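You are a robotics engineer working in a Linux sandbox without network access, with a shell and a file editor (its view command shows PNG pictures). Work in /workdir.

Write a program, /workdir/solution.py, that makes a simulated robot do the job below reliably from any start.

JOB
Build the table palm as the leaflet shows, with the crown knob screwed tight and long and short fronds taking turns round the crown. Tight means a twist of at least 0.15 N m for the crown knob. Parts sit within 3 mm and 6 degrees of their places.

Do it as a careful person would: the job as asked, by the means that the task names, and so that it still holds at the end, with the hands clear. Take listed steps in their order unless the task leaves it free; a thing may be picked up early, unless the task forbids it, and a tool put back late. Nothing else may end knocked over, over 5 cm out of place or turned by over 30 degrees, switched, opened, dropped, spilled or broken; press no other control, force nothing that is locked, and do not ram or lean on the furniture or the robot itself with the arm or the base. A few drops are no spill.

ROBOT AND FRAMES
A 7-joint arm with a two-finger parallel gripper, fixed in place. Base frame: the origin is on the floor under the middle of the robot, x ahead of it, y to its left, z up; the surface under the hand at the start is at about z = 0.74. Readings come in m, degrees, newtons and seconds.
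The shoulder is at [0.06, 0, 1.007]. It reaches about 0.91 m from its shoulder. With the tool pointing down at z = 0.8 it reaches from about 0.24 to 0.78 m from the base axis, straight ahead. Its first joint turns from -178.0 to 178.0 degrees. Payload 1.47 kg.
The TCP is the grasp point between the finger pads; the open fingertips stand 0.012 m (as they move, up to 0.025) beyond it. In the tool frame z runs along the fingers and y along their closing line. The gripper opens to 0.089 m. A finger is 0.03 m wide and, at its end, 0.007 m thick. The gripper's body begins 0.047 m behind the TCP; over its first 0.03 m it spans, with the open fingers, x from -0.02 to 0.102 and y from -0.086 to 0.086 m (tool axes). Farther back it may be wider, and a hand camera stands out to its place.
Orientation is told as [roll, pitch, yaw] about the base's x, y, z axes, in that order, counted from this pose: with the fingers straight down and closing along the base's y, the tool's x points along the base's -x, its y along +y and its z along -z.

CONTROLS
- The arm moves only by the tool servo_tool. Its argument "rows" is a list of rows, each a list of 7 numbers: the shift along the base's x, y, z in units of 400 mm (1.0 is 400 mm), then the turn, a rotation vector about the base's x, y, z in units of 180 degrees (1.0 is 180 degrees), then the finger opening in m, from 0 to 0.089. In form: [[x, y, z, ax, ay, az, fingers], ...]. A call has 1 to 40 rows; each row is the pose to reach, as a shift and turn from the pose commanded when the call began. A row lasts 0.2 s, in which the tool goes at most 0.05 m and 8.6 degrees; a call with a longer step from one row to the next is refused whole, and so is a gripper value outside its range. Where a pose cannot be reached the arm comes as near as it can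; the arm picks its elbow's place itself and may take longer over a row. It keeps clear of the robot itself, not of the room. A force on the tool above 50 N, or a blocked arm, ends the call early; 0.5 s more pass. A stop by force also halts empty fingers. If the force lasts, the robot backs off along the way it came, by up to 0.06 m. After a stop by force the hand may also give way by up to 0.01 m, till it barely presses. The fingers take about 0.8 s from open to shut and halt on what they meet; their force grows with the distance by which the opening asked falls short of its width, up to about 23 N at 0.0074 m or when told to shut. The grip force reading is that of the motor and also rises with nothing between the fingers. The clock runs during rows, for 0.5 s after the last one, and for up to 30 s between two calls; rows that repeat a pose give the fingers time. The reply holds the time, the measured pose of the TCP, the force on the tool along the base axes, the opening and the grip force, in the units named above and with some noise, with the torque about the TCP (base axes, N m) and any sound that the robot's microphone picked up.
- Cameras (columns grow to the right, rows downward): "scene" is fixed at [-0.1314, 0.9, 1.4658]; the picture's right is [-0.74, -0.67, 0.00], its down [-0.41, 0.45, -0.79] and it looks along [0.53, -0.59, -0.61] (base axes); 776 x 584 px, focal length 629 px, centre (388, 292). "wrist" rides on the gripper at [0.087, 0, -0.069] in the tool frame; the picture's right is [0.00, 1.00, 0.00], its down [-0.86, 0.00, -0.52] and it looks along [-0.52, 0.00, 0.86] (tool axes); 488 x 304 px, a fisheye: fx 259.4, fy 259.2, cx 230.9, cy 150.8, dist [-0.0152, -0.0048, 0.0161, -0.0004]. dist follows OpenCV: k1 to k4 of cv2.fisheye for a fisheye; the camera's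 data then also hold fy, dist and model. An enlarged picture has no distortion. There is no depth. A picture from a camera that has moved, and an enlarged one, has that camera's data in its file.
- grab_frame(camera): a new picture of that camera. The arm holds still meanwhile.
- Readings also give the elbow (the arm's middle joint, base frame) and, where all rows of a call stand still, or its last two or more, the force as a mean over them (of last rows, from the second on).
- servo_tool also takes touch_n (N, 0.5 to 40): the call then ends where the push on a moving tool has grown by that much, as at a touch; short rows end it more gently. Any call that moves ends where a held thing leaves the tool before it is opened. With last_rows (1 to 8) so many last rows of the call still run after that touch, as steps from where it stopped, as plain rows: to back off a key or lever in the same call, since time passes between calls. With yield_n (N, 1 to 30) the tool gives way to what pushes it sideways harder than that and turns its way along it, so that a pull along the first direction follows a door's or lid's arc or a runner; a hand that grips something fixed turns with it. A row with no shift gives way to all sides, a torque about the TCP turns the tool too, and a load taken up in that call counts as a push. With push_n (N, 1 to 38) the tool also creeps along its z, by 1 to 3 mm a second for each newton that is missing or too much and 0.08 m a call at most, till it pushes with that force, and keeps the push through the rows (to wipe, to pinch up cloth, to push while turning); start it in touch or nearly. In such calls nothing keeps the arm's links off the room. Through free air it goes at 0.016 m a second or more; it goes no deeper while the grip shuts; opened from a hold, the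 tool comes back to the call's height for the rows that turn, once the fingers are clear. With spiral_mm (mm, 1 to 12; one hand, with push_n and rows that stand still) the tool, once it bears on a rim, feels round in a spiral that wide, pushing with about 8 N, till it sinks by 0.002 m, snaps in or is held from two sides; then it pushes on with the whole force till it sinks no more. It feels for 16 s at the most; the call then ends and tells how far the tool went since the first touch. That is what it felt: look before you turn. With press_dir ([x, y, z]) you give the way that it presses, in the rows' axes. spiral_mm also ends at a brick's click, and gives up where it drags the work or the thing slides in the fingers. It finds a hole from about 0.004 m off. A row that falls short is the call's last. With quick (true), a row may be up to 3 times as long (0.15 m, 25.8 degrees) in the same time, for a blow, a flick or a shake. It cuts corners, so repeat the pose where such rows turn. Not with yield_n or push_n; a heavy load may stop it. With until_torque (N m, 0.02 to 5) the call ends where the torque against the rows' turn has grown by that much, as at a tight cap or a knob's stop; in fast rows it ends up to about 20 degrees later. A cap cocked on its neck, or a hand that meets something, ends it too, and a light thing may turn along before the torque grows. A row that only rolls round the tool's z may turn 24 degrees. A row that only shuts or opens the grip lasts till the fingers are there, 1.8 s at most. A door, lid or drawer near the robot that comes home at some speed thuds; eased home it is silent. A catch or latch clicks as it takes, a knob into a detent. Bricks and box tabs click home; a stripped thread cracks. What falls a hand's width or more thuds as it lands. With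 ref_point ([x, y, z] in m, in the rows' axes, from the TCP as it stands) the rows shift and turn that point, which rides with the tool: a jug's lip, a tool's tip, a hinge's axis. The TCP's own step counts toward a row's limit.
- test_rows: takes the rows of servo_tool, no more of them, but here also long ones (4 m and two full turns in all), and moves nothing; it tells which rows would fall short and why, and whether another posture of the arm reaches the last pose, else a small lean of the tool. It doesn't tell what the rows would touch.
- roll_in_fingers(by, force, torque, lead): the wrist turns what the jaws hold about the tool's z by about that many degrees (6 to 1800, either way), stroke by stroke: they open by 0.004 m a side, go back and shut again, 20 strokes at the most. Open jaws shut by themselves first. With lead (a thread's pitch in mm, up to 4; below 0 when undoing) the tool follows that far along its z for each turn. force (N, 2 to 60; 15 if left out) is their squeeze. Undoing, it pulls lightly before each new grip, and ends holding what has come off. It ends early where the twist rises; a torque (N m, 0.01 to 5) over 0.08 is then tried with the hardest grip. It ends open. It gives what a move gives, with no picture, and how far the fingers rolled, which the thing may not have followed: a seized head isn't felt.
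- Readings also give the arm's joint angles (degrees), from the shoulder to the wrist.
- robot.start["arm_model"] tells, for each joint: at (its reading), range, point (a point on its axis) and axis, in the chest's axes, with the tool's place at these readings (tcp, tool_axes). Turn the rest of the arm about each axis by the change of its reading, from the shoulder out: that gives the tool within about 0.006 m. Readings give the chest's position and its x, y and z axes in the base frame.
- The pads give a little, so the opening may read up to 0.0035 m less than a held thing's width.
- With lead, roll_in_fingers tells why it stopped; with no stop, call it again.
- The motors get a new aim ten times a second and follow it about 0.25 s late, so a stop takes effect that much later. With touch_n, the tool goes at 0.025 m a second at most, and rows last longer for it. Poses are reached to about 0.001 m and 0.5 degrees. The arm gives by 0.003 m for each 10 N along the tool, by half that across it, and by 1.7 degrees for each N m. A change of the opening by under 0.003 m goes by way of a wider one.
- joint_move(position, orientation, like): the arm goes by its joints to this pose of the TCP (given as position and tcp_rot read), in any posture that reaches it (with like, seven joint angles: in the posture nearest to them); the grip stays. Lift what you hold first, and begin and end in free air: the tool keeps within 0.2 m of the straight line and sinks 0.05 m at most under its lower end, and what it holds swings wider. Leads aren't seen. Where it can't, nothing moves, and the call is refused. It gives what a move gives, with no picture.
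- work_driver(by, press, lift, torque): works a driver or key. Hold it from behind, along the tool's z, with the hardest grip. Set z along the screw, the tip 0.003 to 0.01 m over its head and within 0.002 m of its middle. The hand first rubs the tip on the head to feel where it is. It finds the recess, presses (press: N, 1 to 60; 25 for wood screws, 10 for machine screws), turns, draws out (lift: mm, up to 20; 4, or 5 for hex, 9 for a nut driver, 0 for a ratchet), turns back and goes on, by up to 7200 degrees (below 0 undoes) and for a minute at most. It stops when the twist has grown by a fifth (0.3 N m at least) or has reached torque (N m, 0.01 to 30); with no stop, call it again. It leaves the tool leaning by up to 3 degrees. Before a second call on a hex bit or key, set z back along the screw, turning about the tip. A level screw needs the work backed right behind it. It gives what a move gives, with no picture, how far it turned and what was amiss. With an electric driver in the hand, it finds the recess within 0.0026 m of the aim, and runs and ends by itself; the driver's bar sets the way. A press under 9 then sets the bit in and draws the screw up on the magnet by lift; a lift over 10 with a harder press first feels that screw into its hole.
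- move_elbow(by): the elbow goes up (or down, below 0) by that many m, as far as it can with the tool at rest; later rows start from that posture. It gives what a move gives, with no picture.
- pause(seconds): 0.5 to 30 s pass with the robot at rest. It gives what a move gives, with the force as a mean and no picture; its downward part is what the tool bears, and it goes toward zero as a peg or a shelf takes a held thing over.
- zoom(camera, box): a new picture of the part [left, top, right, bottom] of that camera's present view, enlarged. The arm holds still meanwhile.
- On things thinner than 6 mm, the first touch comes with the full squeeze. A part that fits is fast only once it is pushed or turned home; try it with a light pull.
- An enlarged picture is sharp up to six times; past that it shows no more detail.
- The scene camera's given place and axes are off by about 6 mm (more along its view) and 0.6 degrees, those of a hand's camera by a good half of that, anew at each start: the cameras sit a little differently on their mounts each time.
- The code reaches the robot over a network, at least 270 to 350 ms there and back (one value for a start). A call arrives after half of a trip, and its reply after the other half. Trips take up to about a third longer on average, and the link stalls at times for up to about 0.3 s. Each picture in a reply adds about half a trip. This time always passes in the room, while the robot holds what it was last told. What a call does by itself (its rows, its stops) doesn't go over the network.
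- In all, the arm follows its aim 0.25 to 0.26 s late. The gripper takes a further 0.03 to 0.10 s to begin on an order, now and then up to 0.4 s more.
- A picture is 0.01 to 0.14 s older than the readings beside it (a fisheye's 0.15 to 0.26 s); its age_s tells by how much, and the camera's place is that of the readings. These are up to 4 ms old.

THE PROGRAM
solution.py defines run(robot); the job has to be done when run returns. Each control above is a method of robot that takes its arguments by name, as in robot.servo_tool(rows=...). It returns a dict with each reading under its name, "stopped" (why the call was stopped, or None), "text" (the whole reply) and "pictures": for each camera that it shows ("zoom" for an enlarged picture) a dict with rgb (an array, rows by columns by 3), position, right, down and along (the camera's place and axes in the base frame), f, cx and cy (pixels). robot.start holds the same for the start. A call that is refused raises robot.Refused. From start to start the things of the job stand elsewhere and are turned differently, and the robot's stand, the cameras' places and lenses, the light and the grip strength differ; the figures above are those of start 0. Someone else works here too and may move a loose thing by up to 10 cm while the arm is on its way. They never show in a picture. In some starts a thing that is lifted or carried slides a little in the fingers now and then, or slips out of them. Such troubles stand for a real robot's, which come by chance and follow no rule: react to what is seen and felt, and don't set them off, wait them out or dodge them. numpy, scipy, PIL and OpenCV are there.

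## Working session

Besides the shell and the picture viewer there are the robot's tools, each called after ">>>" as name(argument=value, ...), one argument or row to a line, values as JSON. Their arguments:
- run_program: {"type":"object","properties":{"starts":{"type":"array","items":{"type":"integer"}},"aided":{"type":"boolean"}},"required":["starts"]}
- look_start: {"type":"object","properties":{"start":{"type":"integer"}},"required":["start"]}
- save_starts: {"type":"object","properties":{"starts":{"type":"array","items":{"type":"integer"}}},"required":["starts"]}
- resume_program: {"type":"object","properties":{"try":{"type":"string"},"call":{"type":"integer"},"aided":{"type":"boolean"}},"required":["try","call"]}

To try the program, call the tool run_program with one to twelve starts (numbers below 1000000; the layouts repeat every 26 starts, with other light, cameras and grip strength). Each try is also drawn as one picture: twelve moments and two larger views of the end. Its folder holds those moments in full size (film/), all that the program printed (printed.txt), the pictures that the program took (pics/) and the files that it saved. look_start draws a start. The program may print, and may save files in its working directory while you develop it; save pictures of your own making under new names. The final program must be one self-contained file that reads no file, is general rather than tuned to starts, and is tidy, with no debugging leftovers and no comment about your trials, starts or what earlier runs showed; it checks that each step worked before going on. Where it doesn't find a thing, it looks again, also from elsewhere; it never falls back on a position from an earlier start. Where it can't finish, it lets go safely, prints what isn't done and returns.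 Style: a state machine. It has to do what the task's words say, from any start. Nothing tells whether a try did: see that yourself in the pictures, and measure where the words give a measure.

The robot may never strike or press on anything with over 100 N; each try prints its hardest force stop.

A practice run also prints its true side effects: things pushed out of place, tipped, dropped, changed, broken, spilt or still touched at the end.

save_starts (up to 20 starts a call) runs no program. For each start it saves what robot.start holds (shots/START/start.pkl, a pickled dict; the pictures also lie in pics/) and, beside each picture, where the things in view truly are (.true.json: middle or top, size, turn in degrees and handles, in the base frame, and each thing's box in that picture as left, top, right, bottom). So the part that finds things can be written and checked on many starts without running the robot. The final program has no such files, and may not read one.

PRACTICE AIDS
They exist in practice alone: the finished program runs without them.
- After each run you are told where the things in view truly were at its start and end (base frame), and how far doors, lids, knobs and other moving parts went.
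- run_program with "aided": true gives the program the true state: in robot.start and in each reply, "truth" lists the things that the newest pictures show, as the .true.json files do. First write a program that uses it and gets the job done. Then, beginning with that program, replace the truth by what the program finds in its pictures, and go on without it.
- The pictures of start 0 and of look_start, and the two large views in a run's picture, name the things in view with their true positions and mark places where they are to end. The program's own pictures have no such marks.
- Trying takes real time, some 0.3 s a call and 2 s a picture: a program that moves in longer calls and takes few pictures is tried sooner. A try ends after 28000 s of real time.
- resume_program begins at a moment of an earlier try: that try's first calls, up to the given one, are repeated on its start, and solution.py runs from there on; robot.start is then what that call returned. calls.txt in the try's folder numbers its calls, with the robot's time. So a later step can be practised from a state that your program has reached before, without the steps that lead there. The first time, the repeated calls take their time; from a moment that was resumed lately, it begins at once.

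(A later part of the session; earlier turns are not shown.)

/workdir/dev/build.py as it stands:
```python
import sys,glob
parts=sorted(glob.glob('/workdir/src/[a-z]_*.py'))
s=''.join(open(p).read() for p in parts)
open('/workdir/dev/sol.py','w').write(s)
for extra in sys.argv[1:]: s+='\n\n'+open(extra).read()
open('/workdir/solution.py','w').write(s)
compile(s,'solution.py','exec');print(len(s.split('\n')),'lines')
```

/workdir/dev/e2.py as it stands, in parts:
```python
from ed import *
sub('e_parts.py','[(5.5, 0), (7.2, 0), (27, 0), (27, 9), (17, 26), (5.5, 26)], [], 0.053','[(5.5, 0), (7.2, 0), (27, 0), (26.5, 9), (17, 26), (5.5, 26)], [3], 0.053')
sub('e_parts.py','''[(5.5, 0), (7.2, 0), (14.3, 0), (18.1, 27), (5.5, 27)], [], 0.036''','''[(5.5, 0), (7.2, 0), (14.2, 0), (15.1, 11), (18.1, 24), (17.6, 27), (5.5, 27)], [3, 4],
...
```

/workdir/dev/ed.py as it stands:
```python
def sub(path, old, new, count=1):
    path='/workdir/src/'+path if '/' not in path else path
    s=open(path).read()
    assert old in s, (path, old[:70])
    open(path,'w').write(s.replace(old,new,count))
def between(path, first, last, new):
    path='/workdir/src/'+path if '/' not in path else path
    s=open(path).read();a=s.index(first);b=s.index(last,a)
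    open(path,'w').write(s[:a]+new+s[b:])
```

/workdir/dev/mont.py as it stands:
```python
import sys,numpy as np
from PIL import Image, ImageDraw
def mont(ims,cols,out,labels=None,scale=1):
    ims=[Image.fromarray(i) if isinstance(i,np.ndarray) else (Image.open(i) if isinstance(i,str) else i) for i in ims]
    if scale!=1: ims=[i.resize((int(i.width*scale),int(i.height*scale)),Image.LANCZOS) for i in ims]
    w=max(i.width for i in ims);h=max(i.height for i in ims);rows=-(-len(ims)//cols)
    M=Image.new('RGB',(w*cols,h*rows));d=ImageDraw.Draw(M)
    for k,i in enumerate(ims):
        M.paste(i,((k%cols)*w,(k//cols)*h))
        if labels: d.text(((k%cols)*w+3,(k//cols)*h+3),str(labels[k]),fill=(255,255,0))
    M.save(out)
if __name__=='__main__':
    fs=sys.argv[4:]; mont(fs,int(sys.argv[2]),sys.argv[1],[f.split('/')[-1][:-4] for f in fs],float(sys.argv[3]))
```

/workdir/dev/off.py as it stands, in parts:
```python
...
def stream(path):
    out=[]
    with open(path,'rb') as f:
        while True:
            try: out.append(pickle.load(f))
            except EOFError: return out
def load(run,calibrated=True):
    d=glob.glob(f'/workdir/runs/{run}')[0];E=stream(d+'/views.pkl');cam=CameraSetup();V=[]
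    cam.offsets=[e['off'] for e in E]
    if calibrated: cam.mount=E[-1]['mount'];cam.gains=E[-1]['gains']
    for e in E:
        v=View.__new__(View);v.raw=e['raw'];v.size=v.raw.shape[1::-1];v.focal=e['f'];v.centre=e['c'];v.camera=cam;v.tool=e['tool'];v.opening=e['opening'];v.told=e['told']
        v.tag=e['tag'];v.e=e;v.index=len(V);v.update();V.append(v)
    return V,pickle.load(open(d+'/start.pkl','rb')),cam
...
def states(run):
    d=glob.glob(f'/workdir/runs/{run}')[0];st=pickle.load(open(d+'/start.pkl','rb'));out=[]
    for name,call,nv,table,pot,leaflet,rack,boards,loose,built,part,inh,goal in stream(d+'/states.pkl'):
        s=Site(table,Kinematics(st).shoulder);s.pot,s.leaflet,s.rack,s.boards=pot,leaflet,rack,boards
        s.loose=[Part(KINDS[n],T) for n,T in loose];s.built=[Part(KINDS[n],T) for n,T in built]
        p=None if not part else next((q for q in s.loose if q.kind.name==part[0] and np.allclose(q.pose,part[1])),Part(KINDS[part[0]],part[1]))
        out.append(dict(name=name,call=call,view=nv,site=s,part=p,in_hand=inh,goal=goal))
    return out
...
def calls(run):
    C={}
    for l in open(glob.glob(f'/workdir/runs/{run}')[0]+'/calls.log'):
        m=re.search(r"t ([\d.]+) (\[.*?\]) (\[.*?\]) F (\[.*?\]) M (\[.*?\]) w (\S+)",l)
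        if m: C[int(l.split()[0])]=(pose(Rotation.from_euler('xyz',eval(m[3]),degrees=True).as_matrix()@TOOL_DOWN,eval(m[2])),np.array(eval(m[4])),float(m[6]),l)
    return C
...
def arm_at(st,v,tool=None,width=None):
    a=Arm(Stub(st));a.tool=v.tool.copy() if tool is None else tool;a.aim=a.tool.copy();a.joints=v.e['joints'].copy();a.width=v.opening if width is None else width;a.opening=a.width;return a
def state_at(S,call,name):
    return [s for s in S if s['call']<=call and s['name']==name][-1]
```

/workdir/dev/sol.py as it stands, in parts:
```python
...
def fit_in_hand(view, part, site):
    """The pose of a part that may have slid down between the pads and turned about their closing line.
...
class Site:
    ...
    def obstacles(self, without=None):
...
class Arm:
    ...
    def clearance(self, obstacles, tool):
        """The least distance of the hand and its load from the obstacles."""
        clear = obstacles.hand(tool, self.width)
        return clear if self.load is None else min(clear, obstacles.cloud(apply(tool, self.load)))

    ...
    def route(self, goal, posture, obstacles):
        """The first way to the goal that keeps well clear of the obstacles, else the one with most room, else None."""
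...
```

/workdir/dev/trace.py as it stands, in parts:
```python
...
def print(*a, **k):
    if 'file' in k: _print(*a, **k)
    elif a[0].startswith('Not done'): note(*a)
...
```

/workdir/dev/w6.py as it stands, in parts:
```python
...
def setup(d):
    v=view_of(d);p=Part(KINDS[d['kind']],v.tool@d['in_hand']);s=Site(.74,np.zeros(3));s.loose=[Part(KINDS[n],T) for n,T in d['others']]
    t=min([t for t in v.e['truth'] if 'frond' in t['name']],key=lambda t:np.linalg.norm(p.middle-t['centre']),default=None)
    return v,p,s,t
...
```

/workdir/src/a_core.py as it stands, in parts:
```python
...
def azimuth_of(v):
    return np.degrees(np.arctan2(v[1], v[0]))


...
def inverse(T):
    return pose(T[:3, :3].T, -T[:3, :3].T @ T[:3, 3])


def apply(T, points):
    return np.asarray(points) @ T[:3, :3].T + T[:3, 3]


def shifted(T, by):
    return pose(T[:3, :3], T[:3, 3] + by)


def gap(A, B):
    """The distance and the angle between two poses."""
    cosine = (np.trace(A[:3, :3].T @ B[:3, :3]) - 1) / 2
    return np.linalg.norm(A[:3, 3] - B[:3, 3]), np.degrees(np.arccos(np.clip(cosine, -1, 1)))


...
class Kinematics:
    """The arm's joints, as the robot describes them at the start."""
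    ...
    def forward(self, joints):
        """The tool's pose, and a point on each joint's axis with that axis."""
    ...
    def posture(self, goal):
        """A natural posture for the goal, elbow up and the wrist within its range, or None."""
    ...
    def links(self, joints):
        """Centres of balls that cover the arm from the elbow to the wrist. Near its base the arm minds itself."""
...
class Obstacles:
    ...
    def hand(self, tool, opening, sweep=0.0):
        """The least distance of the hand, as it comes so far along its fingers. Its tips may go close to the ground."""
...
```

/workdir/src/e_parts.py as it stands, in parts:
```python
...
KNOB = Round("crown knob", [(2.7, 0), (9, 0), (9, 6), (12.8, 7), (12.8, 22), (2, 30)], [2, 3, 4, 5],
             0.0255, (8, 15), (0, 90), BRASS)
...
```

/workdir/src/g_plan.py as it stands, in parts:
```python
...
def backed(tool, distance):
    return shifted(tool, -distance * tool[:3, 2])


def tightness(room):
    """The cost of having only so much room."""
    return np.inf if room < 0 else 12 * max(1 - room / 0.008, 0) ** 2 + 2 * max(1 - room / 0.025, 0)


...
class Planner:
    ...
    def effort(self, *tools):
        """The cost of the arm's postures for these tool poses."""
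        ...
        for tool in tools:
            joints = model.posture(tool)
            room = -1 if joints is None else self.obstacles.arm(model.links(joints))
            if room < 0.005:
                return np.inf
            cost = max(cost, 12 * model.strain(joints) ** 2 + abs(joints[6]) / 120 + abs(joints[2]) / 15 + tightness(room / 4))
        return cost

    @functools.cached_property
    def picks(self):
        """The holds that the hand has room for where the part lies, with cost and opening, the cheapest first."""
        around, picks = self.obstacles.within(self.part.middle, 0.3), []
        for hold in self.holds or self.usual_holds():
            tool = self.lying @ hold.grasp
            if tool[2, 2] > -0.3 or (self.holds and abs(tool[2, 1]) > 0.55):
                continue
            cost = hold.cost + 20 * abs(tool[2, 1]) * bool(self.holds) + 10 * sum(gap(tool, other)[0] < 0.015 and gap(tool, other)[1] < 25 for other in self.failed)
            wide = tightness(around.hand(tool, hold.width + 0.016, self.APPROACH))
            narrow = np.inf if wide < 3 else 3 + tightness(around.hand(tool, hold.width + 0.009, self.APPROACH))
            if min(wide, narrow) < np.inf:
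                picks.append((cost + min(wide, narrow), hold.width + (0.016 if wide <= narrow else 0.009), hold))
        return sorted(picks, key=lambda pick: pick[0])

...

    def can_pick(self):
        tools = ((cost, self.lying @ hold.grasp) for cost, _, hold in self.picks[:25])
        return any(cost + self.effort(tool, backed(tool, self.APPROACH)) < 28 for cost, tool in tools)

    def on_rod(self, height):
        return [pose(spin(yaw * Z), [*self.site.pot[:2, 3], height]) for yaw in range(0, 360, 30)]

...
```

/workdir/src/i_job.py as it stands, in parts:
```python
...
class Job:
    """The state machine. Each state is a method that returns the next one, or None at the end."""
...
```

```bash
cd /workdir && export OMP_NUM_THREADS=1 && cat > dev/w9.py <<'EOF'
import sys;sys.path.insert(0,'/workdir/dev')
from w6 import *
for d in D:
    v,p,s,t=setup(d)
    try: T=fit_in_hand(v,p,s)
    except Trouble as e: print(d['run'],d['k'],'TROUBLE',t and t['tilt']);continue
    if T is not p.pose: print(d['run'][1:3]+d['run'][9:],d['k'],round(gap(T,p.pose)[1],1),'true',t and t['tilt'],end=' | ')
EOF
cat > dev/w1.py <<'EOF'
import sys;sys.path.insert(0,'/workdir/dev')
from off import *
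def case(run,call,name):
    S=states(run);V,st,cam=load(run);C=calls(run);e=state_at(S,call,name);site=e['site']
    c=max(k for k in C if k<=call);arm=arm_at(st,V[e['view']-1],C[c][0],C[c][2]);arm.joints=arm.joints_model.posture(arm.tool);arm.load=apply(e['in_hand'],e['part'].kind.cloud)
    return e,site,arm,V
if __name__=='__main__':
  for run,call,name,h in (('020_start110',686,'set_down',.04),('020_start110',833,'set_down',.04)):
    e,site,arm,V=case(run,call,name)
    S=states(run);e=[s for s in S if s['name']==name and s['call']>=call-4][0];site=e['site'];C=calls(run);arm.tool=arm.aim=C[e['call']][0];arm.joints=arm.joints_model.posture(arm.tool)
    ob=site.obstacles();K=arm.joints_model;print(run,e['call'],arm.tool[:3,3],arm.joints.round(),site.pot[:3,3],len(site.built),arm.clearance(ob,arm.aim),ob.arm(K.links(arm.joints)))
    g=shifted(e['goal'],h*Z)@inverse(e['in_hand']);p=K.posture(g);print(' goal',g[:3,3],p,p is not None and (arm.clearance(ob,g),ob.arm(K.links(p))))
    t=time.time();r=arm.route(g,p,ob);print(r and len(r),time.time()-t)
EOF
python dev/w9.py > /tmp/o0 & python dev/w1.py >/tmp/o1 2>&1; wait; cat /tmp/o0; echo; cat /tmp/o1; cat dev/mock.py | head -70
```

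```text
1726 209 1.5 true 0 | 1726 231 1.6 true 0 | 1728 124 5.4 true 6 | 1728 131 2.7 true 3 | 1728 177 2.8 true 3 | 1728 184 3.1 true 3 | 1731 74 2.4 true 3 | 1732 126 25.8 true 23 | 1735 193 2.9 true 1 | 1735 202 2.6 true 1 | 1735 211 2.6 true 1 | 20106 142 3.0 true 5 | 20106 143 5.2 true 10 | 20106 208 3.4 true 4 | 20107 116 3.0 true 0 | 20109 109 2.4 true 0 | 20111 163 4.7 true 3 | 20113 102 22.7 true 23 | 20113 159 2.0 true 2 | 20113 216 1.9 true 1 | 20114 142 2.5 true 23 | 
020_start110 687 [0.6731 0.2507 0.8279] [10. 57.  5. 56. 24. 78. -7.] [0.4823 0.2506 0.7779] 14 0.02796507626771927 0.0413090912308387
 goal [0.3854 0.4623 0.8236] [ 60.1853  53.1106  -1.598   60.6661  -8.9281  94.0759 -90.7513] (0.03, np.float64(0.1590026545652355))
35 2.670315742492676
020_start110 833 [ 0.3216 -0.1559  0.8419] [-60.  10.  -2. 140.  44.  79. -19.] [0.4823 0.2506 0.7779] 14 0.027833103283667452 0.1336966589372885
 goal [0.3081 0.2716 0.8106] [ 30.0882   6.5385  -1.3849 142.2852  49.5641  54.5773 -95.2092] (np.float64(0.016788188368082047), np.float64(-0.027446386413728315))
None 6.213725805282593
# offline smoke test: ideal robot, perception stubbed; uses the debug build in solution.py
import sys,os,pickle,glob,time;sys.path.insert(0,'/workdir/dev')
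import off
src=open('/workdir/solution.py').read()
def play(run,k=0,edit=None):
    S=[s for s in off.stream(f'/workdir/runs/{run}/states.pkl') if s[0]=='choose'];st=pickle.load(open(f'/workdir/runs/{run}/start.pkl','rb'))
    d=f'/tmp/mock_{run}';os.makedirs(d,exist_ok=True);os.chdir(d);[os.remove(f) for f in glob.glob('*')]
    G={};exec(compile(src,'solution.py','exec'),G);globals().update({k:v for k,v in G.items() if k[0]!='_' and k not in('print','run')})
    K={k.name:k for k in TRUNK+[KNOB,LONG,SHORT]}
    class R:
        class Refused(Exception): pass
        start=st
        def __init__(s):
            s.kin=Kinematics(st);s.T=pose(TOOL_DOWN,st['position']);s.q=np.array(st['joint angles'],float);s.w=.089;s.t=0
        def reply(s,stopped=None):
            return {'time':round(s.t),'position':s.T[:3,3].round(5).tolist(),'tcp_rot':Rotation.from_matrix(s.T[:3,:3]@TOOL_DOWN).as_euler('xyz',degrees=True).round(2).tolist(),'joint angles':s.q.tolist(),'opening':s.w,'grasp_force':0,'wrist_force':[0,0,0],'stopped':stopped,'text':''}
        def servo_tool(s,rows,**o):
            j=G['_JOB'][0];base=s.T.copy();tag=G['TAG'][0];s.t+=1+.2*len(rows)
            for r in np.array(rows):
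                T=pose(spin(r[3:6]*180)@base[:3,:3],base[:3,3]+.4*r[:3]);a,b=gap(T,s.T)
                if a>.05 or b>8.6: raise s.Refused(f'step {a} {b}')
                s.w=max(r[6],j.plan.hold.width) if j.plan and tag!='survey' and r[6]<j.plan.hold.width else r[6]
                if 'touch_n' in o and tag!='pick':
                    z=j.tool_for(j.plan.goal)[2,3]-{'thread':1,'screw':.005}.get(tag,0)
                    if T[2,3]<z: T[2,3]=z;s.T=T;return s.reply('touch')
                q=s.kin.solve(T,s.q,.1)
                if q is None or abs(q[6])>178: G['note']('!! unreachable row',tag,T[:3,3],s.q);q=s.kin.posture(T)
                s.T=T;s.q=s.q if q is None else q
            return s.reply()
        def pause(s,**o): return s.reply()
        def move_elbow(s,**o): return s.reply()
        def roll_in_fingers(s,**o): return s.reply('twist')
        def zoom(s,**o):
            C=s.T@CAMERA;return {'pictures':{'zoom':dict(rgb=np.zeros((8,8,3),np.uint8),f=10,cx=4,cy=4,position=C[:3,3],along=C[:3,2],right=C[:3,0])}}
    J=lambda:G['_JOB'][0]
    def survey(self):
        site=self.site
        if site.pot is None:
            _,_,_,site.table,site.pot,site.leaflet,site.rack,site.boards,L,B,*_=S[k]
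            site.loose=[Part(K[n],T) for n,T in L];site.built=[Part(K[n],T) for n,T in B]
            if edit: edit(self)
        self.passed_over,self.must_look=[],False
        return self.choose
    Job.survey=survey
    def settled(p):
        if isinstance(p.kind,Round):
            t=min(p.kind.tilts,key=lambda t:abs(t-p.tilt)-(30*(t==0) if p.tilt<33 else 0));m=p.middle.copy();m[2]=J().site.floor(m[None])[0]
            return Part(p.kind,p.kind.resting(t,azimuth_of(p.pose[:3,2])*(t%180>0),m))
        return p
    G.update(identify=lambda *a:settled(J().part),refit=lambda v,p,s:p,still_there=lambda *a:True,fit_pot=lambda v,T,**k:T,fit_in_hand=lambda v,p,s:p.pose,on_trunk=lambda *a:True,
        guess_crown=lambda v,s:s.crown().pose,fit_crown=lambda v,s,*a:s.crown().pose,palm_still_there=lambda *a:True,fit_frond=lambda v,f,*a:Part(f.kind,f.pose,.95),fit_outline=lambda v,s,T,*a:(T,.9,1),fit_holder=lambda v,h,s:h)
    t=time.process_time();G['run'](R());N=open('notes.txt').read().split('\n')
    print(run,N[-2].split('cpu')[0],f'cpu {time.process_time()-t:.0f}',[l.split()[3] for l in N if ' plan ' in l and l.split()[3] not in('plant','thread','screw')],'; '.join(l[:110] for l in N if '!!' in l or 'Not done' in l),flush=True)
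if __name__=='__main__':
    for run in sys.argv[1:]: play(run)
```

```bash
cd /workdir && export OMP_NUM_THREADS=1 && cat > /tmp/e3.py <<'EOF'
import sys;sys.path.insert(0,'/workdir/dev')
from ed import *
A,E,F,G,H,J='a_core.py','e_parts.py','f_site.py','g_plan.py','h_arm.py','i_job.py'
sub(G,'''            tool = self.lying @ hold.grasp
            cost += self.effort(tool, backed(tool, self.APPROACH))
''','''            cost += self.effort_to_pick(hold) if self.arm.load is None else 0
''')
between(G,"    def can_pick(self):","    def on_rod(",'''    def can_pick(self):
        return any(cost + self.effort_to_pick(hold) < 28 for cost, _, hold in self.picks[:25])

''')
sub(G,'''    @functools.cached_property
    def picks(self):''','''    def effort_to_pick(self, hold):
        tool = self.lying @ hold.grasp
        lifted = shifted(tool, self.APPROACH * Z)
        return self.effort(tool, backed(tool, self.APPROACH), lifted) + tightness(self.obstacles.hand(lifted, hold.width))

    @functools.cached_property
    def picks(self):''')
sub('/workdir/dev/mock.py',"        return self.choose\n    Job.survey","        return self.measure_crown if any(p.kind is KNOB for p in site.built) else self.choose\n    Job.survey")
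sub('/workdir/dev/mock.py',"guess_crown=lambda v,s:","guess_crown=lambda v,w,s:")
EOF
python /tmp/e3.py && python dev/build.py dev/dbg.py dev/trace.py && (python dev/mock.py 020_start110 020_start114 020_start104 > /tmp/o0 2>&1 & python dev/mock.py 020_start111 020_start115 020_start108 >/tmp/o1 2>&1; wait; cat /tmp/o0 /tmp/o1)
```

```text
2667 lines
020_start110 [636 v129] END 16 968  cpu 134 ['set_down', 'park', 'park', 'turn_over'] [281 v59] !! unreachable row park [ 0.3214 -0.1595  1.04  ] [-54.8755 -11.4867  -5.5509 128.546   40.6801 103.; [281 v59] !! unreachable row park [ 0.3285 -0.1671  0.9974] [  -8.2538  -19.4954  -51.1284  130.1138   33.4593; [281 v59] !! unreachable row park [ 0.3315 -0.1704  0.9538] [  -8.2538  -19.4954  -51.1284  130.1138   33.4593; [281 v59] !! unreachable row park [ 0.3304 -0.1691  0.9101] [  -8.2538  -19.4954  -51.1284  130.1138   33.4593
020_start114 [582 v118] END 16 910  cpu 106 ['park', 'turn_over'] 
020_start104 [686 v139] END 16 1072  cpu 142 ['set_down', 'turn_over', 'park', 'park', 'park'] [572 v118] !! unreachable row park [ 0.2659 -0.1846  1.1296] [-63.8753  -4.6266  -4.7884 109.3217  37.7218 126; [572 v118] !! unreachable row park [ 0.2542 -0.1885  1.13  ] [-63.8753  -4.6266  -4.7884 109.3217  37.7218 126; [572 v118] !! unreachable row park [ 0.2621 -0.2019  1.0888] [ -22.0774  -12.0668  -50.9788  114.4615   36.041; [572 v118] !! unreachable row park [ 0.2673 -0.2107  1.0459] [ -22.0774  -12.0668  -50.9788  114.4615   36.041; [572 v118] !! unreachable row park [ 0.2696 -0.2146  1.0021] [ -22.0774  -12.0668  -50.9788  114.4615   36.041; [637 v131] !! unreachable row lift [ 0.2824 -0.0383  0.7982] [ -9.4555 -26.3487   0.1616 173.0093  -0.7425  37
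020_start111 [625 v127] END 16 982  cpu 123 ['park', 'park', 'park'] [430 v90] !! unreachable row lift [ 0.2744 -0.1364  0.8109] [-33.7458 -27.292   -2.516  172.8682   9.9106  31.; [431 v90] !! unreachable row lift [ 0.2744 -0.1364  0.8157] [-33.7458 -27.292   -2.516  172.8682   9.9106  31.; [431 v90] !! unreachable row lift [ 0.2744 -0.1364  0.8205] [-33.7458 -27.292   -2.516  172.8682   9.9106  31.; [431 v90] !! unreachable row lift [ 0.2744 -0.1364  0.8253] [-33.7458 -27.292   -2.516  172.8682   9.9106  31.; [509 v106] !! unreachable row park [ 0.2621 -0.1623  1.1354] [-65.7696 -13.1937  -3.7421 112.9866  36.3197 123; [509 v106] !! unreachable row park [ 0.2648 -0.184   1.0469] [ -45.8675  -17.8647  -27.5589  125.5567   34.651; [509 v106] !! unreachable row park [ 0.2677 -0.1883  1.0032] [ -45.8675  -17.8647  -27.5589  125.5567   34.651
020_start115 [580 v119] END 16 901  cpu 106 ['park', 'park'] [476 v99] !! unreachable row inspect [ 0.2681 -0.1491  1.075 ] [-71.8371  -6.0054  -0.3656 127.784   37.5966 1; [476 v99] !! unreachable row inspect [ 0.2696 -0.1493  1.0808] [ -33.4061  -14.5557  -35.9533  126.485    35.2
020_start108 [589 v119] END 16 939  cpu 124 ['park', 'park'] 
```

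```bash
cd /workdir && grep -h -B1 -A1 "unreachable" /tmp/mock_020_start110/notes.txt /tmp/mock_020_start104/notes.txt | cut -c1-220 | head -24; grep -h " plan " /tmp/mock_020_start110/notes.txt | cut -c1-150 | tail -12; python - <<'EOF'
import pickle,numpy as np
st=pickle.load(open('/workdir/runs/020_start110/start.pkl','rb'));print(st['arm_model']['range'])
EOF
grep -c "move_elbow\|joint_move" runs/020_start*/calls.log
```

```text
[280 v59] >> park short frond t 422
[281 v59] !! unreachable row park [ 0.3214 -0.1595  1.04  ] [-54.8755 -11.4867  -5.5509 128.546   40.6801 103.3359 177.8575]
[281 v59] !! unreachable row park [ 0.3285 -0.1671  0.9974] [  -8.2538  -19.4954  -51.1284  130.1138   33.4593   95.7734 -169.1314]
[281 v59] !! unreachable row park [ 0.3315 -0.1704  0.9538] [  -8.2538  -19.4954  -51.1284  130.1138   33.4593   95.7734 -169.1314]
[281 v59] !! unreachable row park [ 0.3304 -0.1691  0.9101] [  -8.2538  -19.4954  -51.1284  130.1138   33.4593   95.7734 -169.1314]
[286 v60]    press 3 part at [ 340.9 -136.1  765.9] off [-0.  0.  7.] F [0. 0. 0.]
--
[571 v118] >> park short frond t 882
[572 v118] !! unreachable row park [ 0.2659 -0.1846  1.1296] [-63.8753  -4.6266  -4.7884 109.3217  37.7218 126.94   177.283 ]
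[572 v118] !! unreachable row park [ 0.2542 -0.1885  1.13  ] [-63.8753  -4.6266  -4.7884 109.3217  37.7218 126.94   177.283 ]
[572 v118] !! unreachable row park [ 0.2621 -0.2019  1.0888] [ -22.0774  -12.0668  -50.9788  114.4615   36.0412  122.8463 -170.7513]
[572 v118] !! unreachable row park [ 0.2673 -0.2107  1.0459] [ -22.0774  -12.0668  -50.9788  114.4615   36.0412  122.8463 -170.7513]
[572 v118] !! unreachable row park [ 0.2696 -0.2146  1.0021] [ -22.0774  -12.0668  -50.9788  114.4615   36.0412  122.8463 -170.7513]
[577 v119]    press 3 part at [ 275.  -167.6  766.2] off [-0.  0.  7.] F [0. 0. 0.]
--
[636 v131] >> lift short frond t 994
[637 v131] !! unreachable row lift [ 0.2824 -0.0383  0.7982] [ -9.4555 -26.3487   0.1616 173.0093  -0.7425  37.422   -7.2067]
[639 v131]    weight -0.0
[227 v47]    plan screw cost 2.4 tilt 0/0 tip [0. 0. 8.] x [1. 0. 0.] goal [483.4 251.5 961.9] yaw0 tilt0.0
[271 v58]    plan park cost 22.7 tilt 38/58 tip [11.  4. 19.] x [ 0.4 -0.6  0.6] goal [ 340.9 -136.2  765.9] yaw-178 tilt0.0
[309 v66]    plan park cost 48.8 tilt 33/66 tip [15. -2. 25.] x [-0.5  0.5 -0.7] goal [ 480.6 -131.1  765.9] yaw-178 tilt0.0
[340 v72]    plan plant cost 7.3 tilt 5/10 tip [16.  0.  9.] x [1.  0.  0.2] goal [501.1 261.7 949.9] yaw30 tilt0.0
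[375 v79]    plan plant cost 6.7 tilt 20/10 tip [12.  0.  9.] x [ 1.   0.  -0.2] goal [493.6 233.9 949.9] yaw-60 tilt0.0
[409 v86]    plan plant cost 6.0 tilt 1/10 tip [16.  0.  9.] x [-1.   0.  -0.2] goal [473.3 269.1 949.9] yaw120 tilt0.0
[443 v93]    plan turn_over cost 12.1 tilt 58/65 tip [16.  0.  9.] x [ 0.8  0.  -0.6] goal [429.7 449.7 865.8] yaw-30 tilt74.7
[467 v96]    plan plant cost 7.7 tilt 3/10 tip [16.  0.  9.] x [-1.   0.  -0.2] goal [465.8 241.3 949.9] yaw-150 tilt0.0
[501 v103]    plan plant cost 21.8 tilt 25/30 tip [16.  0. 13.] x [0.9 0.  0.5] goal [503.1 246.2 949.9] yaw-15 tilt0.0
[536 v110]    plan plant cost 20.0 tilt 25/30 tip [16.  0. 16.] x [0.9 0.  0.5] goal [488.7 271.2 949.9] yaw75 tilt0.0
[571 v117]    plan plant cost 24.3 tilt 10/10 tip [ 9.  0. 16.] x [-1.   0.  -0.2] goal [463.8 256.8 949.9] yaw165 tilt0.0
[606 v124]    plan plant cost 24.4 tilt 10/10 tip [ 9.  0. 16.] x [-1.   0.  -0.2] goal [478.2 231.9 949.9] yaw-105 tilt0.0
[[-175.0, 175.0], [-116.0, 118.0], [-175.0, 175.0], [-3.0, 181.0], [-175.0, 175.0], [-95.0, 178.0], [-175.0, 175.0]]
runs/020_start104/calls.log:0
runs/020_start106/calls.log:0
runs/020_start107/calls.log:0
runs/020_start108/calls.log:0
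runs/020_start109/calls.log:0
runs/020_start110/calls.log:0
runs/020_start111/calls.log:1
runs/020_start113/calls.log:0
runs/020_start114/calls.log:2
runs/020_start115/calls.log:5
```

```bash
cd /workdir && for s in 111 114 115; do grep -B1 -A1 "move_elbow\|joint_move" runs/020_start$s/calls.log | sed 's/ M \[[^]]*\]//; s/, /,/g; s/servo_tool//; s/ F \[[^]]*\]//' | cut -c1-330; echo; done | head -40; grep -h -o '"joints[^"]*"' runs/020_start*/calls.log | sed 's/[0-9.]\+/N/g' | sort | uniq -c | sort -rn | head -8
```

```text
973 pick  {'rows': 40} t 1967.5 [0.2932,-0.2077,1.0436] [0.3,26.6,-1.0] w 0.0247 0.0 STOP stopped in row 40: the arm was blocked (upper arm on something outside); the commanded pose is now the measured one ["joints allow a turn about the tool's z of: [120.0,-320.0]",'the upper arm leant on something,up to 50 N','hardest press of
974 pick move_elbow {'by': 0.15} t 1969.2 [0.2939,-0.2073,1.0431] [0.3,26.7,-1.0] w 0.0247 0.0  ['the upper arm leant on something,up to 23 N','hardest press of base,trunk or arm so far: 49 N','stops so far: 1']
975 pick  {'rows': 12} t 1972.5 [0.2867,-0.201,0.8544] [-0.1,26.9,-1.2] w 0.0247 0.1  ["joints allow a turn about the tool's z of: [90.0,-330.0]",'hardest press of base,trunk or arm so far: 49 N','stops so far: 1']

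590 inspect  {'rows': 40} t 1295.3 [0.308,-0.0439,0.9408] [0.0,29.3,-153.6] w 0.0159 0.0  ["out of reach,approached as far as the arm can: row 38 (row 38: the arm would meet the robot's body; short by 0.004 m and 0.0 degrees)","joints allow a turn about the tool's z of: [0.0,-180.0]"]
591 inspect move_elbow {'by': 0.15} t 1296.4 [0.3081,-0.0439,0.9407] [0.0,29.2,-153.7] w 0.0159 0.1  ['out of reach,approached as far as the arm can: row 1']
592 inspect  {'rows': 40} t 1307.6 [0.2683,-0.0771,0.9433] [-0.1,29.6,-154.0] w 0.0159 0.0  ["out of reach,approached as far as the arm can: row 39 (row 39: the arm would meet the robot's body; short by 0.005 m and 0.0 degrees)","joints allow a turn about the tool's z of: [0.0,-130.0]"]
--
594 inspect  {'rows': 38} t 1313.8 [0.2144,-0.0809,1.012] [-68.7,-25.6,-122.9] w 0.0159 0.0  ["out of reach,approached as far as the arm can: row 18 (row 18: the arm would meet the robot's body; short by 0.03 m and 6.0 degrees)","joints allow a turn about the tool's z of: [230.0,0.0]"]
595 inspect move_elbow {'by': 0.15} t 1315.6 [0.2145,-0.0805,1.0118] [-68.7,-25.5,-122.9] w 0.0159 0.1  ['out of reach,approached as far as the arm can: row 1']
596 inspect  {'rows': 22} t 1321.0 [0.2372,-0.1251,0.9391] [0.5,41.7,-153.8] w 0.0159 0.1  ["joints allow a turn about the tool's z of: [220.0,-30.0]"]

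188 inspect  {'rows': 2} t 345.8 [0.1153,0.2361,0.8961] [3.5,38.8,-162.7] w 0.0499 0.0  ["out of reach,approached as far as the arm can: row 1 (row 1: the arm would meet the robot's body; short by 0.01 m and 4.0 degrees)","joints allow a turn about the tool's z of: [20.0,-190.0]"]
189 inspect move_elbow {'by': 0.15} t 347.0 [0.1153,0.2361,0.8961] [3.5,38.8,-162.7] w 0.0499 0.0  ['out of reach,approached as far as the arm can: row 1']
190 inspect  {'rows': 3} t 348.1 [0.1153,0.2361,0.8961] [3.5,38.8,-162.6] w 0.0499 0.0  ["out of reach,approached as far as the arm can: row 1 (row 1: the arm would meet the robot's body; short by 0.005 m and 2.0 degrees)","joints allow a turn about the tool's z of: [20.0,-190.0]"]
--
192 inspect  {'rows': 2} t 350.2 [0.1153,0.2361,0.8961] [3.5,38.8,-162.7] w 0.0499 0.0  ["out of reach,approached as far as the arm can: row 1 (row 1: the arm would meet the robot's body; short by 0.01 m and 4.0 degrees)","joints allow a turn about the tool's z of: [20.0,-190.0]"]
193 inspect move_elbow {'by': 0.15} t 351.4 [0.1153,0.2361,0.8962] [3.5,38.8,-162.7] w 0.0499 0.0  ['out of reach,approached as far as the arm can: row 1']
194 inspect  {'rows': 3} t 352.5 [0.1153,0.2361,0.8961] [3.5,38.8,-162.6] w 0.0499 0.1  ["out of reach,approached as far as the arm can: row 1 (row 1: the arm would meet the robot's body; short by 0.006 m and 2.0 degrees)","joints allow a turn about the tool's z of: [20.0,-190.0]"]
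--
199 inspect  {'rows': 2} t 357.8 [0.1153,0.2361,0.8961] [3.5,38.8,-162.6] w 0.0499 0.1  ["out of reach,approached as far as the arm can: row 1 (row 1: the arm would meet the robot's body; short by 0.009 m and 4.0 degrees)","joints allow a turn about the tool's z of: [20.0,-190.0]"]
200 inspect move_elbow {'by': 0.15} t 359.0 [0.1153,0.2361,0.8962] [3.4,38.8,-162.7] w 0.0499 0.0  ['out of reach,approached as far as the arm can: row 1']
201 inspect  {'rows': 3} t 360.1 [0.1153,0.2361,0.8962] [3.5,38.8,-162.6] w 0.0499 0.1  ["out of reach,approached as far as the arm can: row 1 (row 1: the arm would meet the robot's body; short by 0.005 m and 2.0 degrees)","joints allow a turn about the tool's z of: [20.0,-190.0]"]
--
203 inspect  {'rows': 2} t 362.2 [0.1153,0.2361,0.8962] [3.5,38.8,-162.7] w 0.0499 0.1  ["out of reach,approached as far as the arm can: row 1 (row 1: the arm would meet the robot's body; short by 0.009 m and 4.0 degrees)","joints allow a turn about the tool's z of: [20.0,-190.0]"]
204 inspect move_elbow {'by': 0.15} t 363.5 [0.1153,0.2361,0.8961] [3.5,38.8,-162.6] w 0.0499 0.2  ['out of reach,approached as far as the arm can: row 1']
205 inspect  {'rows': 3} t 364.6 [0.1153,0.2361,0.8961] [3.5,38.8,-162.6] w 0.0499 0.1  ["out of reach,approached as far as the arm can: row 1 (row 1: the arm would meet the robot's body; short by 0.005 m and 2.0 degrees)","joints allow a turn about the tool's z of: [20.0,-190.0]"]
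--
854 pick  {'rows': 33} t 1687.8 [0.3273,-0.2804,1.0411] [0.3,26.2,0.5] w 0.0242 0.0 STOP stopped in row 29: the arm was blocked (upper arm on something outside); the commanded pose is now the measured one ["joints allow a turn about the tool's z of: [120.0,-310.0]",'the upper arm leant on something,up to 43 N','hardest press of 
855 pick move_elbow {'by': 0.15} t 1689.5 [0.3274,-0.2803,1.0412] [0.3,26.1,0.6] w 0.0242 0.1  ['hardest press of base,trunk or arm so far: 40 N','stops so far: 1']
856 pick  {'rows': 11} t 1692.7 [0.3221,-0.274,0.8512] [0.0,26.9,0.4] w 0.0242 0.1  ["joints allow a turn about the tool's z of: [80.0,-320.0]",'hardest press of base,trunk or arm so far: 40 N','stops so far: 1']

   8548 "joints allow a turn about the tool's z of: [N, -N]"
      4 "joints allow a turn about the tool's z of: [N, N]"
```

```bash
cd /workdir && grep -H "leant\|was blocked" runs/0[12]*_start*/calls.log | sed 's/runs\///; s/\/calls.log//; s/ M \[[^]]*\]//; s/, /,/g; s/servo_tool//; s/ F \[[^]]*\]//; s/"joints[^"]*"//; s/the commanded pose is now the measured one//' | cut -c1-260; grep -h -o "'[a-z][^']*'" runs/020_start*/calls.log | sed 's/[0-9.]\+/N/g' | sort | uniq -c | sort -rn | head -20; ls runs/020_start115 runs/020_start115/film | head -40; cat runs/020_start115/printed.txt | tail -5
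```

```text
015_start0:182 park  {'rows': 10,'touch_n': 3} t 290.6 [0.4439,-0.0228,0.8178] [-43.1,-31.9,-66.3] w 0.0126 23.1 STOP stopped in row 5: the force on the tool changed by as much as was asked; the commanded pose now lies on the row's line,as far along as the too
015_start0:183 park  {'rows': 6,'touch_n': 3} t 291.8 [0.4437,-0.0223,0.8175] [-43.1,-31.7,-66.2] w 0.0126 22.8 STOP stopped in row 2: the force on the tool changed by as much as was asked; the commanded pose now lies on the row's line,as far along as the tool
015_start0:189 park  {'rows': 6,'touch_n': 3} t 300.4 [0.4411,-0.0238,0.8061] [-43.1,-31.6,-66.8] w 0.0126 22.6 STOP stopped in row 5: the force on the tool changed by as much as was asked; the commanded pose now lies on the row's line,as far along as the tool
015_start0:190 park  {'rows': 3,'touch_n': 3} t 301.9 [0.4409,-0.0232,0.8018] [-43.1,-31.7,-66.3] w 0.0126 22.4 STOP stopped in row 3: the force on the tool changed by as much as was asked; the commanded pose now lies on the row's line,as far along as the tool
015_start0:191 park  {'rows': 2,'touch_n': 3} t 303.2 [0.441,-0.0227,0.8018] [-43.1,-31.7,-66.2] w 0.0126 22.6 STOP stopped in row 2: the force on the tool changed by as much as was asked; the commanded pose now lies on the row's line,as far along as the tool 
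015_start0:192 park  {'rows': 2,'touch_n': 5} t 304.5 [0.4412,-0.0228,0.8017] [-43.1,-31.6,-66.3] w 0.0126 23.3 STOP stopped in row 2: the force on the tool changed by as much as was asked; the commanded pose now lies on the row's line,as far along as the tool
015_start0:193 park  {'rows': 2} t 305.9 [0.4408,-0.023,0.8026] [-43.4,-31.8,-66.2] w 0.0204 0.1  [,'the wrist leant on something,up to 9 N']
015_start0:194 park  {'rows': 3} t 307.4 [0.4502,-0.0094,0.8133] [-43.7,-31.8,-66.0] w 0.0204 0.0  [,'the wrist leant on something,up to 6 N']
015_start0:195 park  {'rows': 1} t 308.4 [0.4698,0.0133,0.8353] [-43.1,-31.8,-66.3] w 0.0204 0.1  [,'the wrist leant on something,up to 6 N']
015_start0:196 inspect  {'rows': 13} t 312.5 [0.2884,-0.0176,0.9807] [-0.4,-5.9,-96.1] w 0.0204 0.1  [,'the wrist leant on something,up to 7 N']
017_start26:687 turn_over  {'rows': 25} t 1321.0 [0.4128,0.3288,0.7968] [0.2,25.3,-59.8] w 0.0073 0.1  [,'the wrist leant on something,up to 6 N']
017_start26:1269 pick  {'rows': 32} t 2340.6 [0.3778,0.3802,0.8307] [28.4,-17.0,107.0] w 0.0289 0.1  [,'the forearm leant on something,up to 5 N']
017_start26:1270 pick  {'rows': 1} t 2341.6 [0.378,0.3797,0.831] [28.4,-16.9,106.9] w 0.0289 0.1  [,'the forearm leant on something,up to 5 N']
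017_start26:1272 pick  {'rows': 1} t 2344.4 [0.3689,0.3806,0.8176] [27.0,-17.4,107.8] w 0.0289 0.0  [,'the forearm leant on something,up to 12 N']
017_start26:1297 park  {'rows': 6,'touch_n': 3} t 2383.5 [0.3044,0.0492,0.8125] [54.8,44.4,132.5] w 0.0133 27.8 STOP stopped in row 2: the force on the tool changed by as much as was asked; the commanded pose now lies on the row's line,as far along as the tool
017_start26:1302 park  {'rows': 10,'touch_n': 3} t 2390.4 [0.3015,0.047,0.8104] [54.8,44.4,132.4] w 0.0133 27.3 STOP stopped in row 6: the force on the tool changed by as much as was asked; the commanded pose now lies on the row's line,as far along as the tool
017_start26:1303 park  {'rows': 6,'touch_n': 3} t 2392.6 [0.3047,0.053,0.7976] [53.8,44.5,132.6] w 0.0133 28.3 STOP stopped in row 6: the force on the tool changed by as much as was asked; the commanded pose now lies on the row's line,as far along as the tool 
017_start26:1304 park  {'rows': 3,'touch_n': 3} t 2394.0 [0.3054,0.0541,0.7976] [53.4,44.4,132.4] w 0.0133 27.6 STOP stopped in row 2: the force on the tool changed by as much as was asked; the commanded pose now lies on the row's line,as far along as the tool
017_start26:1305 park  {'rows': 2,'touch_n': 5} t 2395.3 [0.3055,0.0558,0.7977] [53.8,44.5,132.7] w 0.0133 27.5 STOP stopped in row 2: the force on the tool changed by as much as was asked; the commanded pose now lies on the row's line,as far along as the tool
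017_start26:1306 park  {'rows': 2} t 2396.8 [0.3046,0.056,0.7977] [53.9,44.4,132.6] w 0.0214 0.0  [,'the forearm leant on something,up to 24 N','hardest press of base,trunk or arm so far: 43 N']
017_start26:1307 park  {'rows': 3} t 2398.3 [0.3092,0.0711,0.8048] [54.5,44.5,132.7] w 0.0214 0.2  [,'the forearm leant on something,up to 24 N','hardest press of base,trunk or arm so far: 43 N']
017_start26:1308 park  {'rows': 1} t 2399.3 [0.3226,0.1003,0.8205] [54.6,44.5,132.6] w 0.0214 0.1  [,'the forearm leant on something,up to 7 N','hardest press of base,trunk or arm so far: 43 N']
018_start55:248 inspect  {'rows': 15} t 484.9 [0.6479,0.4586,0.9175] [0.9,53.0,-88.6] w 0.0816 0.1 STOP stopped in row 15: the arm was blocked;  [,'the forearm leant on something,up to 18 N','stops so far: 1','stopped in row 15: the arm was blocked; the comman
018_start55:249 inspect move_elbow {'by': 0.15} t 487.4 [0.6482,0.4577,0.9174] [0.9,53.0,-88.6] w 0.0816 0.0  ['out of reach,approached as far as the arm can: row 1','the forearm leant on something,up to 5 N','stops so far: 1']
018_start58:274 lift  {'rows': 2} t 507.1 [0.4389,0.4062,0.9333] [13.9,41.2,-112.8] w 0.0579 24.5 STOP stopped in row 2: the arm was blocked;  [,'stops so far: 1','stopped in row 2: the arm was blocked; the commanded pose is now the measured one']
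018_start58:278 lift  {'rows': 3} t 514.0 [0.367,0.4639,0.9897] [16.7,45.0,-101.9] w 0.0579 25.3 STOP stopped in row 3: the arm was blocked;  [,'stops so far: 2','stopped in row 3: the arm was blocked; the commanded pose is now the measured one']
018_start58:279 lift  {'rows': 1} t 515.8 [0.3706,0.4683,0.9607] [12.7,43.1,-107.4] w 0.0579 24.7 STOP stopped in row 1: the arm was blocked;  [,'stops so far: 3','stopped in row 1: the arm was blocked; the commanded pose is now the measured one']
020_start111:973 pick  {'rows': 40} t 1967.5 [0.2932,-0.2077,1.0436] [0.3,26.6,-1.0] w 0.0247 0.0 STOP stopped in row 40: the arm was blocked (upper arm on something outside);  [,'the upper arm leant on something,up to 50 N','hardest press of base,trunk or arm
020_start111:974 pick move_elbow {'by': 0.15} t 1969.2 [0.2939,-0.2073,1.0431] [0.3,26.7,-1.0] w 0.0247 0.0  ['the upper arm leant on something,up to 23 N','hardest press of base,trunk or arm so far: 49 N','stops so far: 1']
020_start113:1141 pick  {'rows': 9,'touch_n': 4} t 2168.4 [0.4469,0.4089,0.7955] [0.1,32.0,0.2] w 0.0238 0.1  [,'the forearm leant on something,up to 21 N']
020_start113:1142 pick  {'rows': 2} t 2169.7 [0.4443,0.4072,0.7942] [0.0,32.3,0.4] w 0.0238 0.1  [,'the forearm leant on something,up to 35 N','hardest press of base,trunk or arm so far: 35 N']
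020_start113:1143 pick  {'rows': 2} t 2171.1 [0.445,0.4088,0.7971] [0.6,32.0,0.7] w 0.0238 0.0 STOP stopped in row 2: the arm was blocked (forearm on something outside);  [,'the forearm leant on something,up to 52 N','hardest press of base,trunk or arm so far:
020_start113:1144 pick  {'rows': 2} t 2172.5 [0.445,0.4085,0.7973] [0.6,32.1,0.8] w 0.008 21.4  [,'the forearm leant on something,up to 13 N','hardest press of base,trunk or arm so far: 52 N','stops so far: 1']
020_start113:1145 lift  {'rows': 1} t 2173.8 [0.4438,0.4073,0.7992] [0.5,32.2,0.8] w 0.008 20.8  [,'the forearm leant on something,up to 11 N','hardest press of base,trunk or arm so far: 52 N','stops so far: 1']
020_start113:1146 lift  {'rows': 5} t 2175.6 [0.4441,0.4059,0.8209] [0.3,32.4,0.6] w 0.008 21.2  [,'the forearm leant on something,up to 8 N','hardest press of base,trunk or arm so far: 52 N','stops so far: 1']
020_start113:1155 set_down  {'rows': 7,'touch_n': 2} t 2199.4 [0.4454,0.4067,0.7978] [0.9,31.8,0.8] w 0.008 20.6 STOP stopped in row 6: the force on the tool changed by as much as was asked; the commanded pose now lies on the row's line,as far along as the too
020_start113:1156 set_down  {'rows': 4,'touch_n': 2} t 2200.8 [0.445,0.4056,0.7981] [0.9,31.8,0.8] w 0.008 20.7 STOP stopped in row 3: the force on the tool changed by as much as was asked; the commanded pose now lies on the row's line,as far along as the tool
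020_start113:1157 set_down  {'rows': 2} t 2202.2 [0.4454,0.4045,0.7979] [0.5,32.1,1.1] w 0.0202 0.0  [,'the forearm leant on something,up to 6 N','hardest press of base,trunk or arm so far: 52 N','stops so far: 1']
020_start113:1158 set_down  {'rows': 3} t 2203.6 [0.4559,0.404,0.8152] [0.5,32.2,1.1] w 0.0202 0.0  [,'the forearm leant on something,up to 6 N','hardest press of base,trunk or arm so far: 52 N','stops so far: 1']
020_start115:854 pick  {'rows': 33} t 1687.8 [0.3273,-0.2804,1.0411] [0.3,26.2,0.5] w 0.0242 0.0 STOP stopped in row 29: the arm was blocked (upper arm on something outside);  [,'the upper arm leant on something,up to 43 N','hardest press of base,trunk or arm 
   8552 'rows'
   1913 'wrist'
   1913 'camera'
   1913 'box'
   1028 'touch_n'
    745 's line, as far along as the tool got ["joints allow a turn about the tool'
    567 'stops so far: N'
    546 's z of: [N, -N]", '
    235 'seconds'
     52 'hardest press of base, trunk or arm so far: N N'
     38 'by'
     30 'torque'
     30 'strokes: N'
     30 'lead'
     30 'force'
     30 'fingers rolled: N'
     15 's body; short by N m and N degrees)", "joints allow a turn about the tool'
     10 'stopped: the twist at the wrist rose to the torque asked for'
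      6 'out of reach, approached as far as the arm can: row N'
      3 'stopped in row N: the held thing left the tool; the commanded pose is now the measured one'
runs/020_start115:
calls.log
calls.txt
film
film.png
notes.txt
pics
printed.txt
solution.py
start.pkl
states.pkl
views.pkl

runs/020_start115/film:
00_0s.png
01_51s.png
02_88s.png
03_181s.png
04_294s.png
05_408s.png
06_642s.png
07_863s.png
08_1089s.png
09_1345s.png
10_1573s.png
11_1915s.png
```

```bash
cd /workdir && export OMP_NUM_THREADS=1 && python dev/build.py >/dev/null && cat > dev/w10.py <<'EOF'
import sys;sys.path.insert(0,'/workdir/dev')
from off import *
for run,call in (('020_start113',1142),('020_start111',973),('020_start115',854),('018_start55',248),('017_start26',1306),('017_start26',1272),('017_start26',687),('018_start58',274)):
    st=pickle.load(open(f'/workdir/runs/{run}/start.pkl','rb'));K=Kinematics(st);C=calls(run);T=C[call][0];j=K.posture(T);S=states(run);site=[s for s in S if s['call']<=call][-1]['site']
    E=[(e['n'],e['joints']) for e in stream(f'/workdir/runs/{run}/views.pkl')];near=min(E,key=lambda e:abs(e[0]-call))
    print(run,call,'posture',j.round(),'seen',near[0],near[1].round(),'pot',site.pot[:2,3].round(2),len(site.built),'leaflet',site.leaflet[:2,3].round(2),round(azimuth_of(site.leaflet[:3,0])))
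    for q in (j,near[1]):
        p=K.forward(q)[1];print('   elbow',p[3].round(3),'wrist',p[4].round(3),'clear',round(site.obstacles().arm(K.links(q)),3))
EOF
python dev/w10.py; sed -n 1136,1143p runs/020_start113/calls.log | cut -c1-200; python dev/mont.py pics/m.png 2 1 runs/020_start113/film/11*.png runs/020_start111/film/00*.png
```

```text
020_start113 1142 posture [  37.   50.    3.   72.   17.   84. -147.] seen 1139 [   7.   72.   68.   57.  -35.  100. -121.] pot [0.67 0.18] 15 leaflet [0.7  0.54] -2
   elbow [0.266 0.157 1.154] wrist [0.523 0.367 1.037] clear 0.042
   elbow [0.337 0.083 1.077] wrist [0.577 0.339 1.066] clear 0.018
020_start111 973 posture [-33. -14.   2. 118. -13.  99. 150.] seen 972 [ -65.  -29.   34.  138.   14.   66. -124.] pot [0.32 0.09] 14 leaflet [0.62 0.45] 0
   elbow [0.046 0.011 1.304] wrist [ 0.345 -0.172  1.294] clear 0.381
   elbow [0.042 0.108 1.284] wrist [ 0.315 -0.104  1.224] clear 0.332
020_start115 854 posture [-37.  -1.   1. 105. -15.  97. 144.] seen 853 [  86.   45. -127.  132.   25.   91.  -47.] pot [0.45 0.1 ] 14 leaflet [0.61 0.44] -6
   elbow [ 0.098 -0.028  1.301] wrist [ 0.381 -0.237  1.29 ] clear 0.381
   elbow [0.114 0.183 1.236] wrist [ 0.342 -0.084  1.248] clear 0.347
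018_start55 248 posture [ 20.  45.  12.  75.  55.  47. -99.] seen 247 [  5.  59.  68.  78. -48.  58. -20.] pot [0.64 0.2 ] 0 leaflet [0.69 0.51] 2
   elbow [0.286 0.094 1.176] wrist [0.574 0.268 1.075] clear 0.221
   elbow [0.316 0.071 1.141] wrist [0.476 0.382 1.116] clear 0.256
017_start26 1306 posture [ 38.  25.   1. 131. -28.  87. 129.] seen 1311 [ 59. -22.  18. 150. -10.  99. 161.] pot [0.57 0.17] 15 leaflet [0.64 0.52] 8
   elbow [0.195 0.107 1.25 ] wrist [0.357 0.242 0.969] clear 0.003
   elbow [ 0.013 -0.046  1.297] wrist [0.106 0.255 1.143] clear 0.238
017_start26 1272 posture [ 38.  29.   3. 104.  25.  69.  94.] seen 1271 [ 28.  31.  13. 101.  20.  72.  99.] pot [0.57 0.17] 15 leaflet [0.64 0.52] 8
   elbow [0.208 0.118 1.237] wrist [0.436 0.316 1.059] clear 0.018
   elbow [0.225 0.102 1.233] wrist [0.452 0.314 1.069] clear 0.007
017_start26 687 posture [  31.   18.    4.  126.   39.   40. -117.] seen 693 [ 56.  16. -23. 109.  33.  50. -81.] pot [0.57 0.17] 11 leaflet [0.64 0.52] 10
   elbow [0.179 0.077 1.269] wrist [0.391 0.23  1.034] clear 0.145
   elbow [0.149 0.094 1.275] wrist [0.431 0.261 1.149] clear 0.276
018_start58 274 posture [ 53.   4.  -6. 141.   0.  -8. -15.] seen 263 [58. 56.  5. 56. -5. 68.  2.] pot [0.48 0.25] 0 leaflet [0.66 0.59] -2
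   elbow [0.107 0.053 1.296] wrist [0.285 0.243 1.062] clear 0.256
   elbow [0.202 0.232 1.129] wrist [0.368 0.536 1.075] clear 0.183
1136 pick servo_tool {'rows': 1} t 2161.6 [0.4727, 0.4017, 0.8369] [-0.4, 32.6, -0.5] F [0.08, -0.14, -0.02] M [-0.01, 0.0, 0.01] w 0.0238 0.2  ["joints allow a turn about the tool's z of: [320.0, -60
1137 pick servo_tool {'rows': 2} t 2162.8 [0.4769, 0.4037, 0.837] [-0.4, 32.6, -0.5] F [0.8, -0.4, -0.4] M [0.0, -0.01, 0.06] w 0.0238 0.2  ["joints allow a turn about the tool's z of: [320.0, -60.0]"
1138 pick servo_tool {'rows': 1} t 2163.9 [0.4769, 0.4037, 0.8372] [-0.4, 32.6, -0.5] F [0.36, 0.12, 0.29] M [0.02, -0.01, 0.01] w 0.0238 0.1  ["joints allow a turn about the tool's z of: [320.0, -60.
1139 pick zoom {'camera': 'wrist', 'box': [113, 95, 347, 304]} t None None None F None M None w None None  
1140 pick servo_tool {'rows': 1} t 2165.8 [0.47, 0.4027, 0.8241] [-0.4, 32.6, 0.0] F [-0.8, 0.3, -1.0] M [-0.02, -0.02, 0.0] w 0.0238 0.1  ["joints allow a turn about the tool's z of: [320.0, -60.0]"]
1141 pick servo_tool {'rows': 9, 'touch_n': 4} t 2168.4 [0.4469, 0.4089, 0.7955] [0.1, 32.0, 0.2] F [0.7, -0.4, 0.6] M [-0.01, -0.01, -0.01] w 0.0238 0.1  ["joints allow a turn about the tool's z of: 
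1142 pick servo_tool {'rows': 2} t 2169.7 [0.4443, 0.4072, 0.7942] [0.0, 32.3, 0.4] F [0.1, 0.4, 0.0] M [0.05, 0.02, 0.0] w 0.0238 0.1  ["joints allow a turn about the tool's z of: [320.0, -60.0]", 't
1143 pick servo_tool {'rows': 2} t 2171.1 [0.445, 0.4088, 0.7971] [0.6, 32.0, 0.7] F [-0.5, -0.7, 0.2] M [0.01, 0.02, 0.0] w 0.0238 0.0 STOP stopped in row 2: the arm was blocked (forearm on something
```

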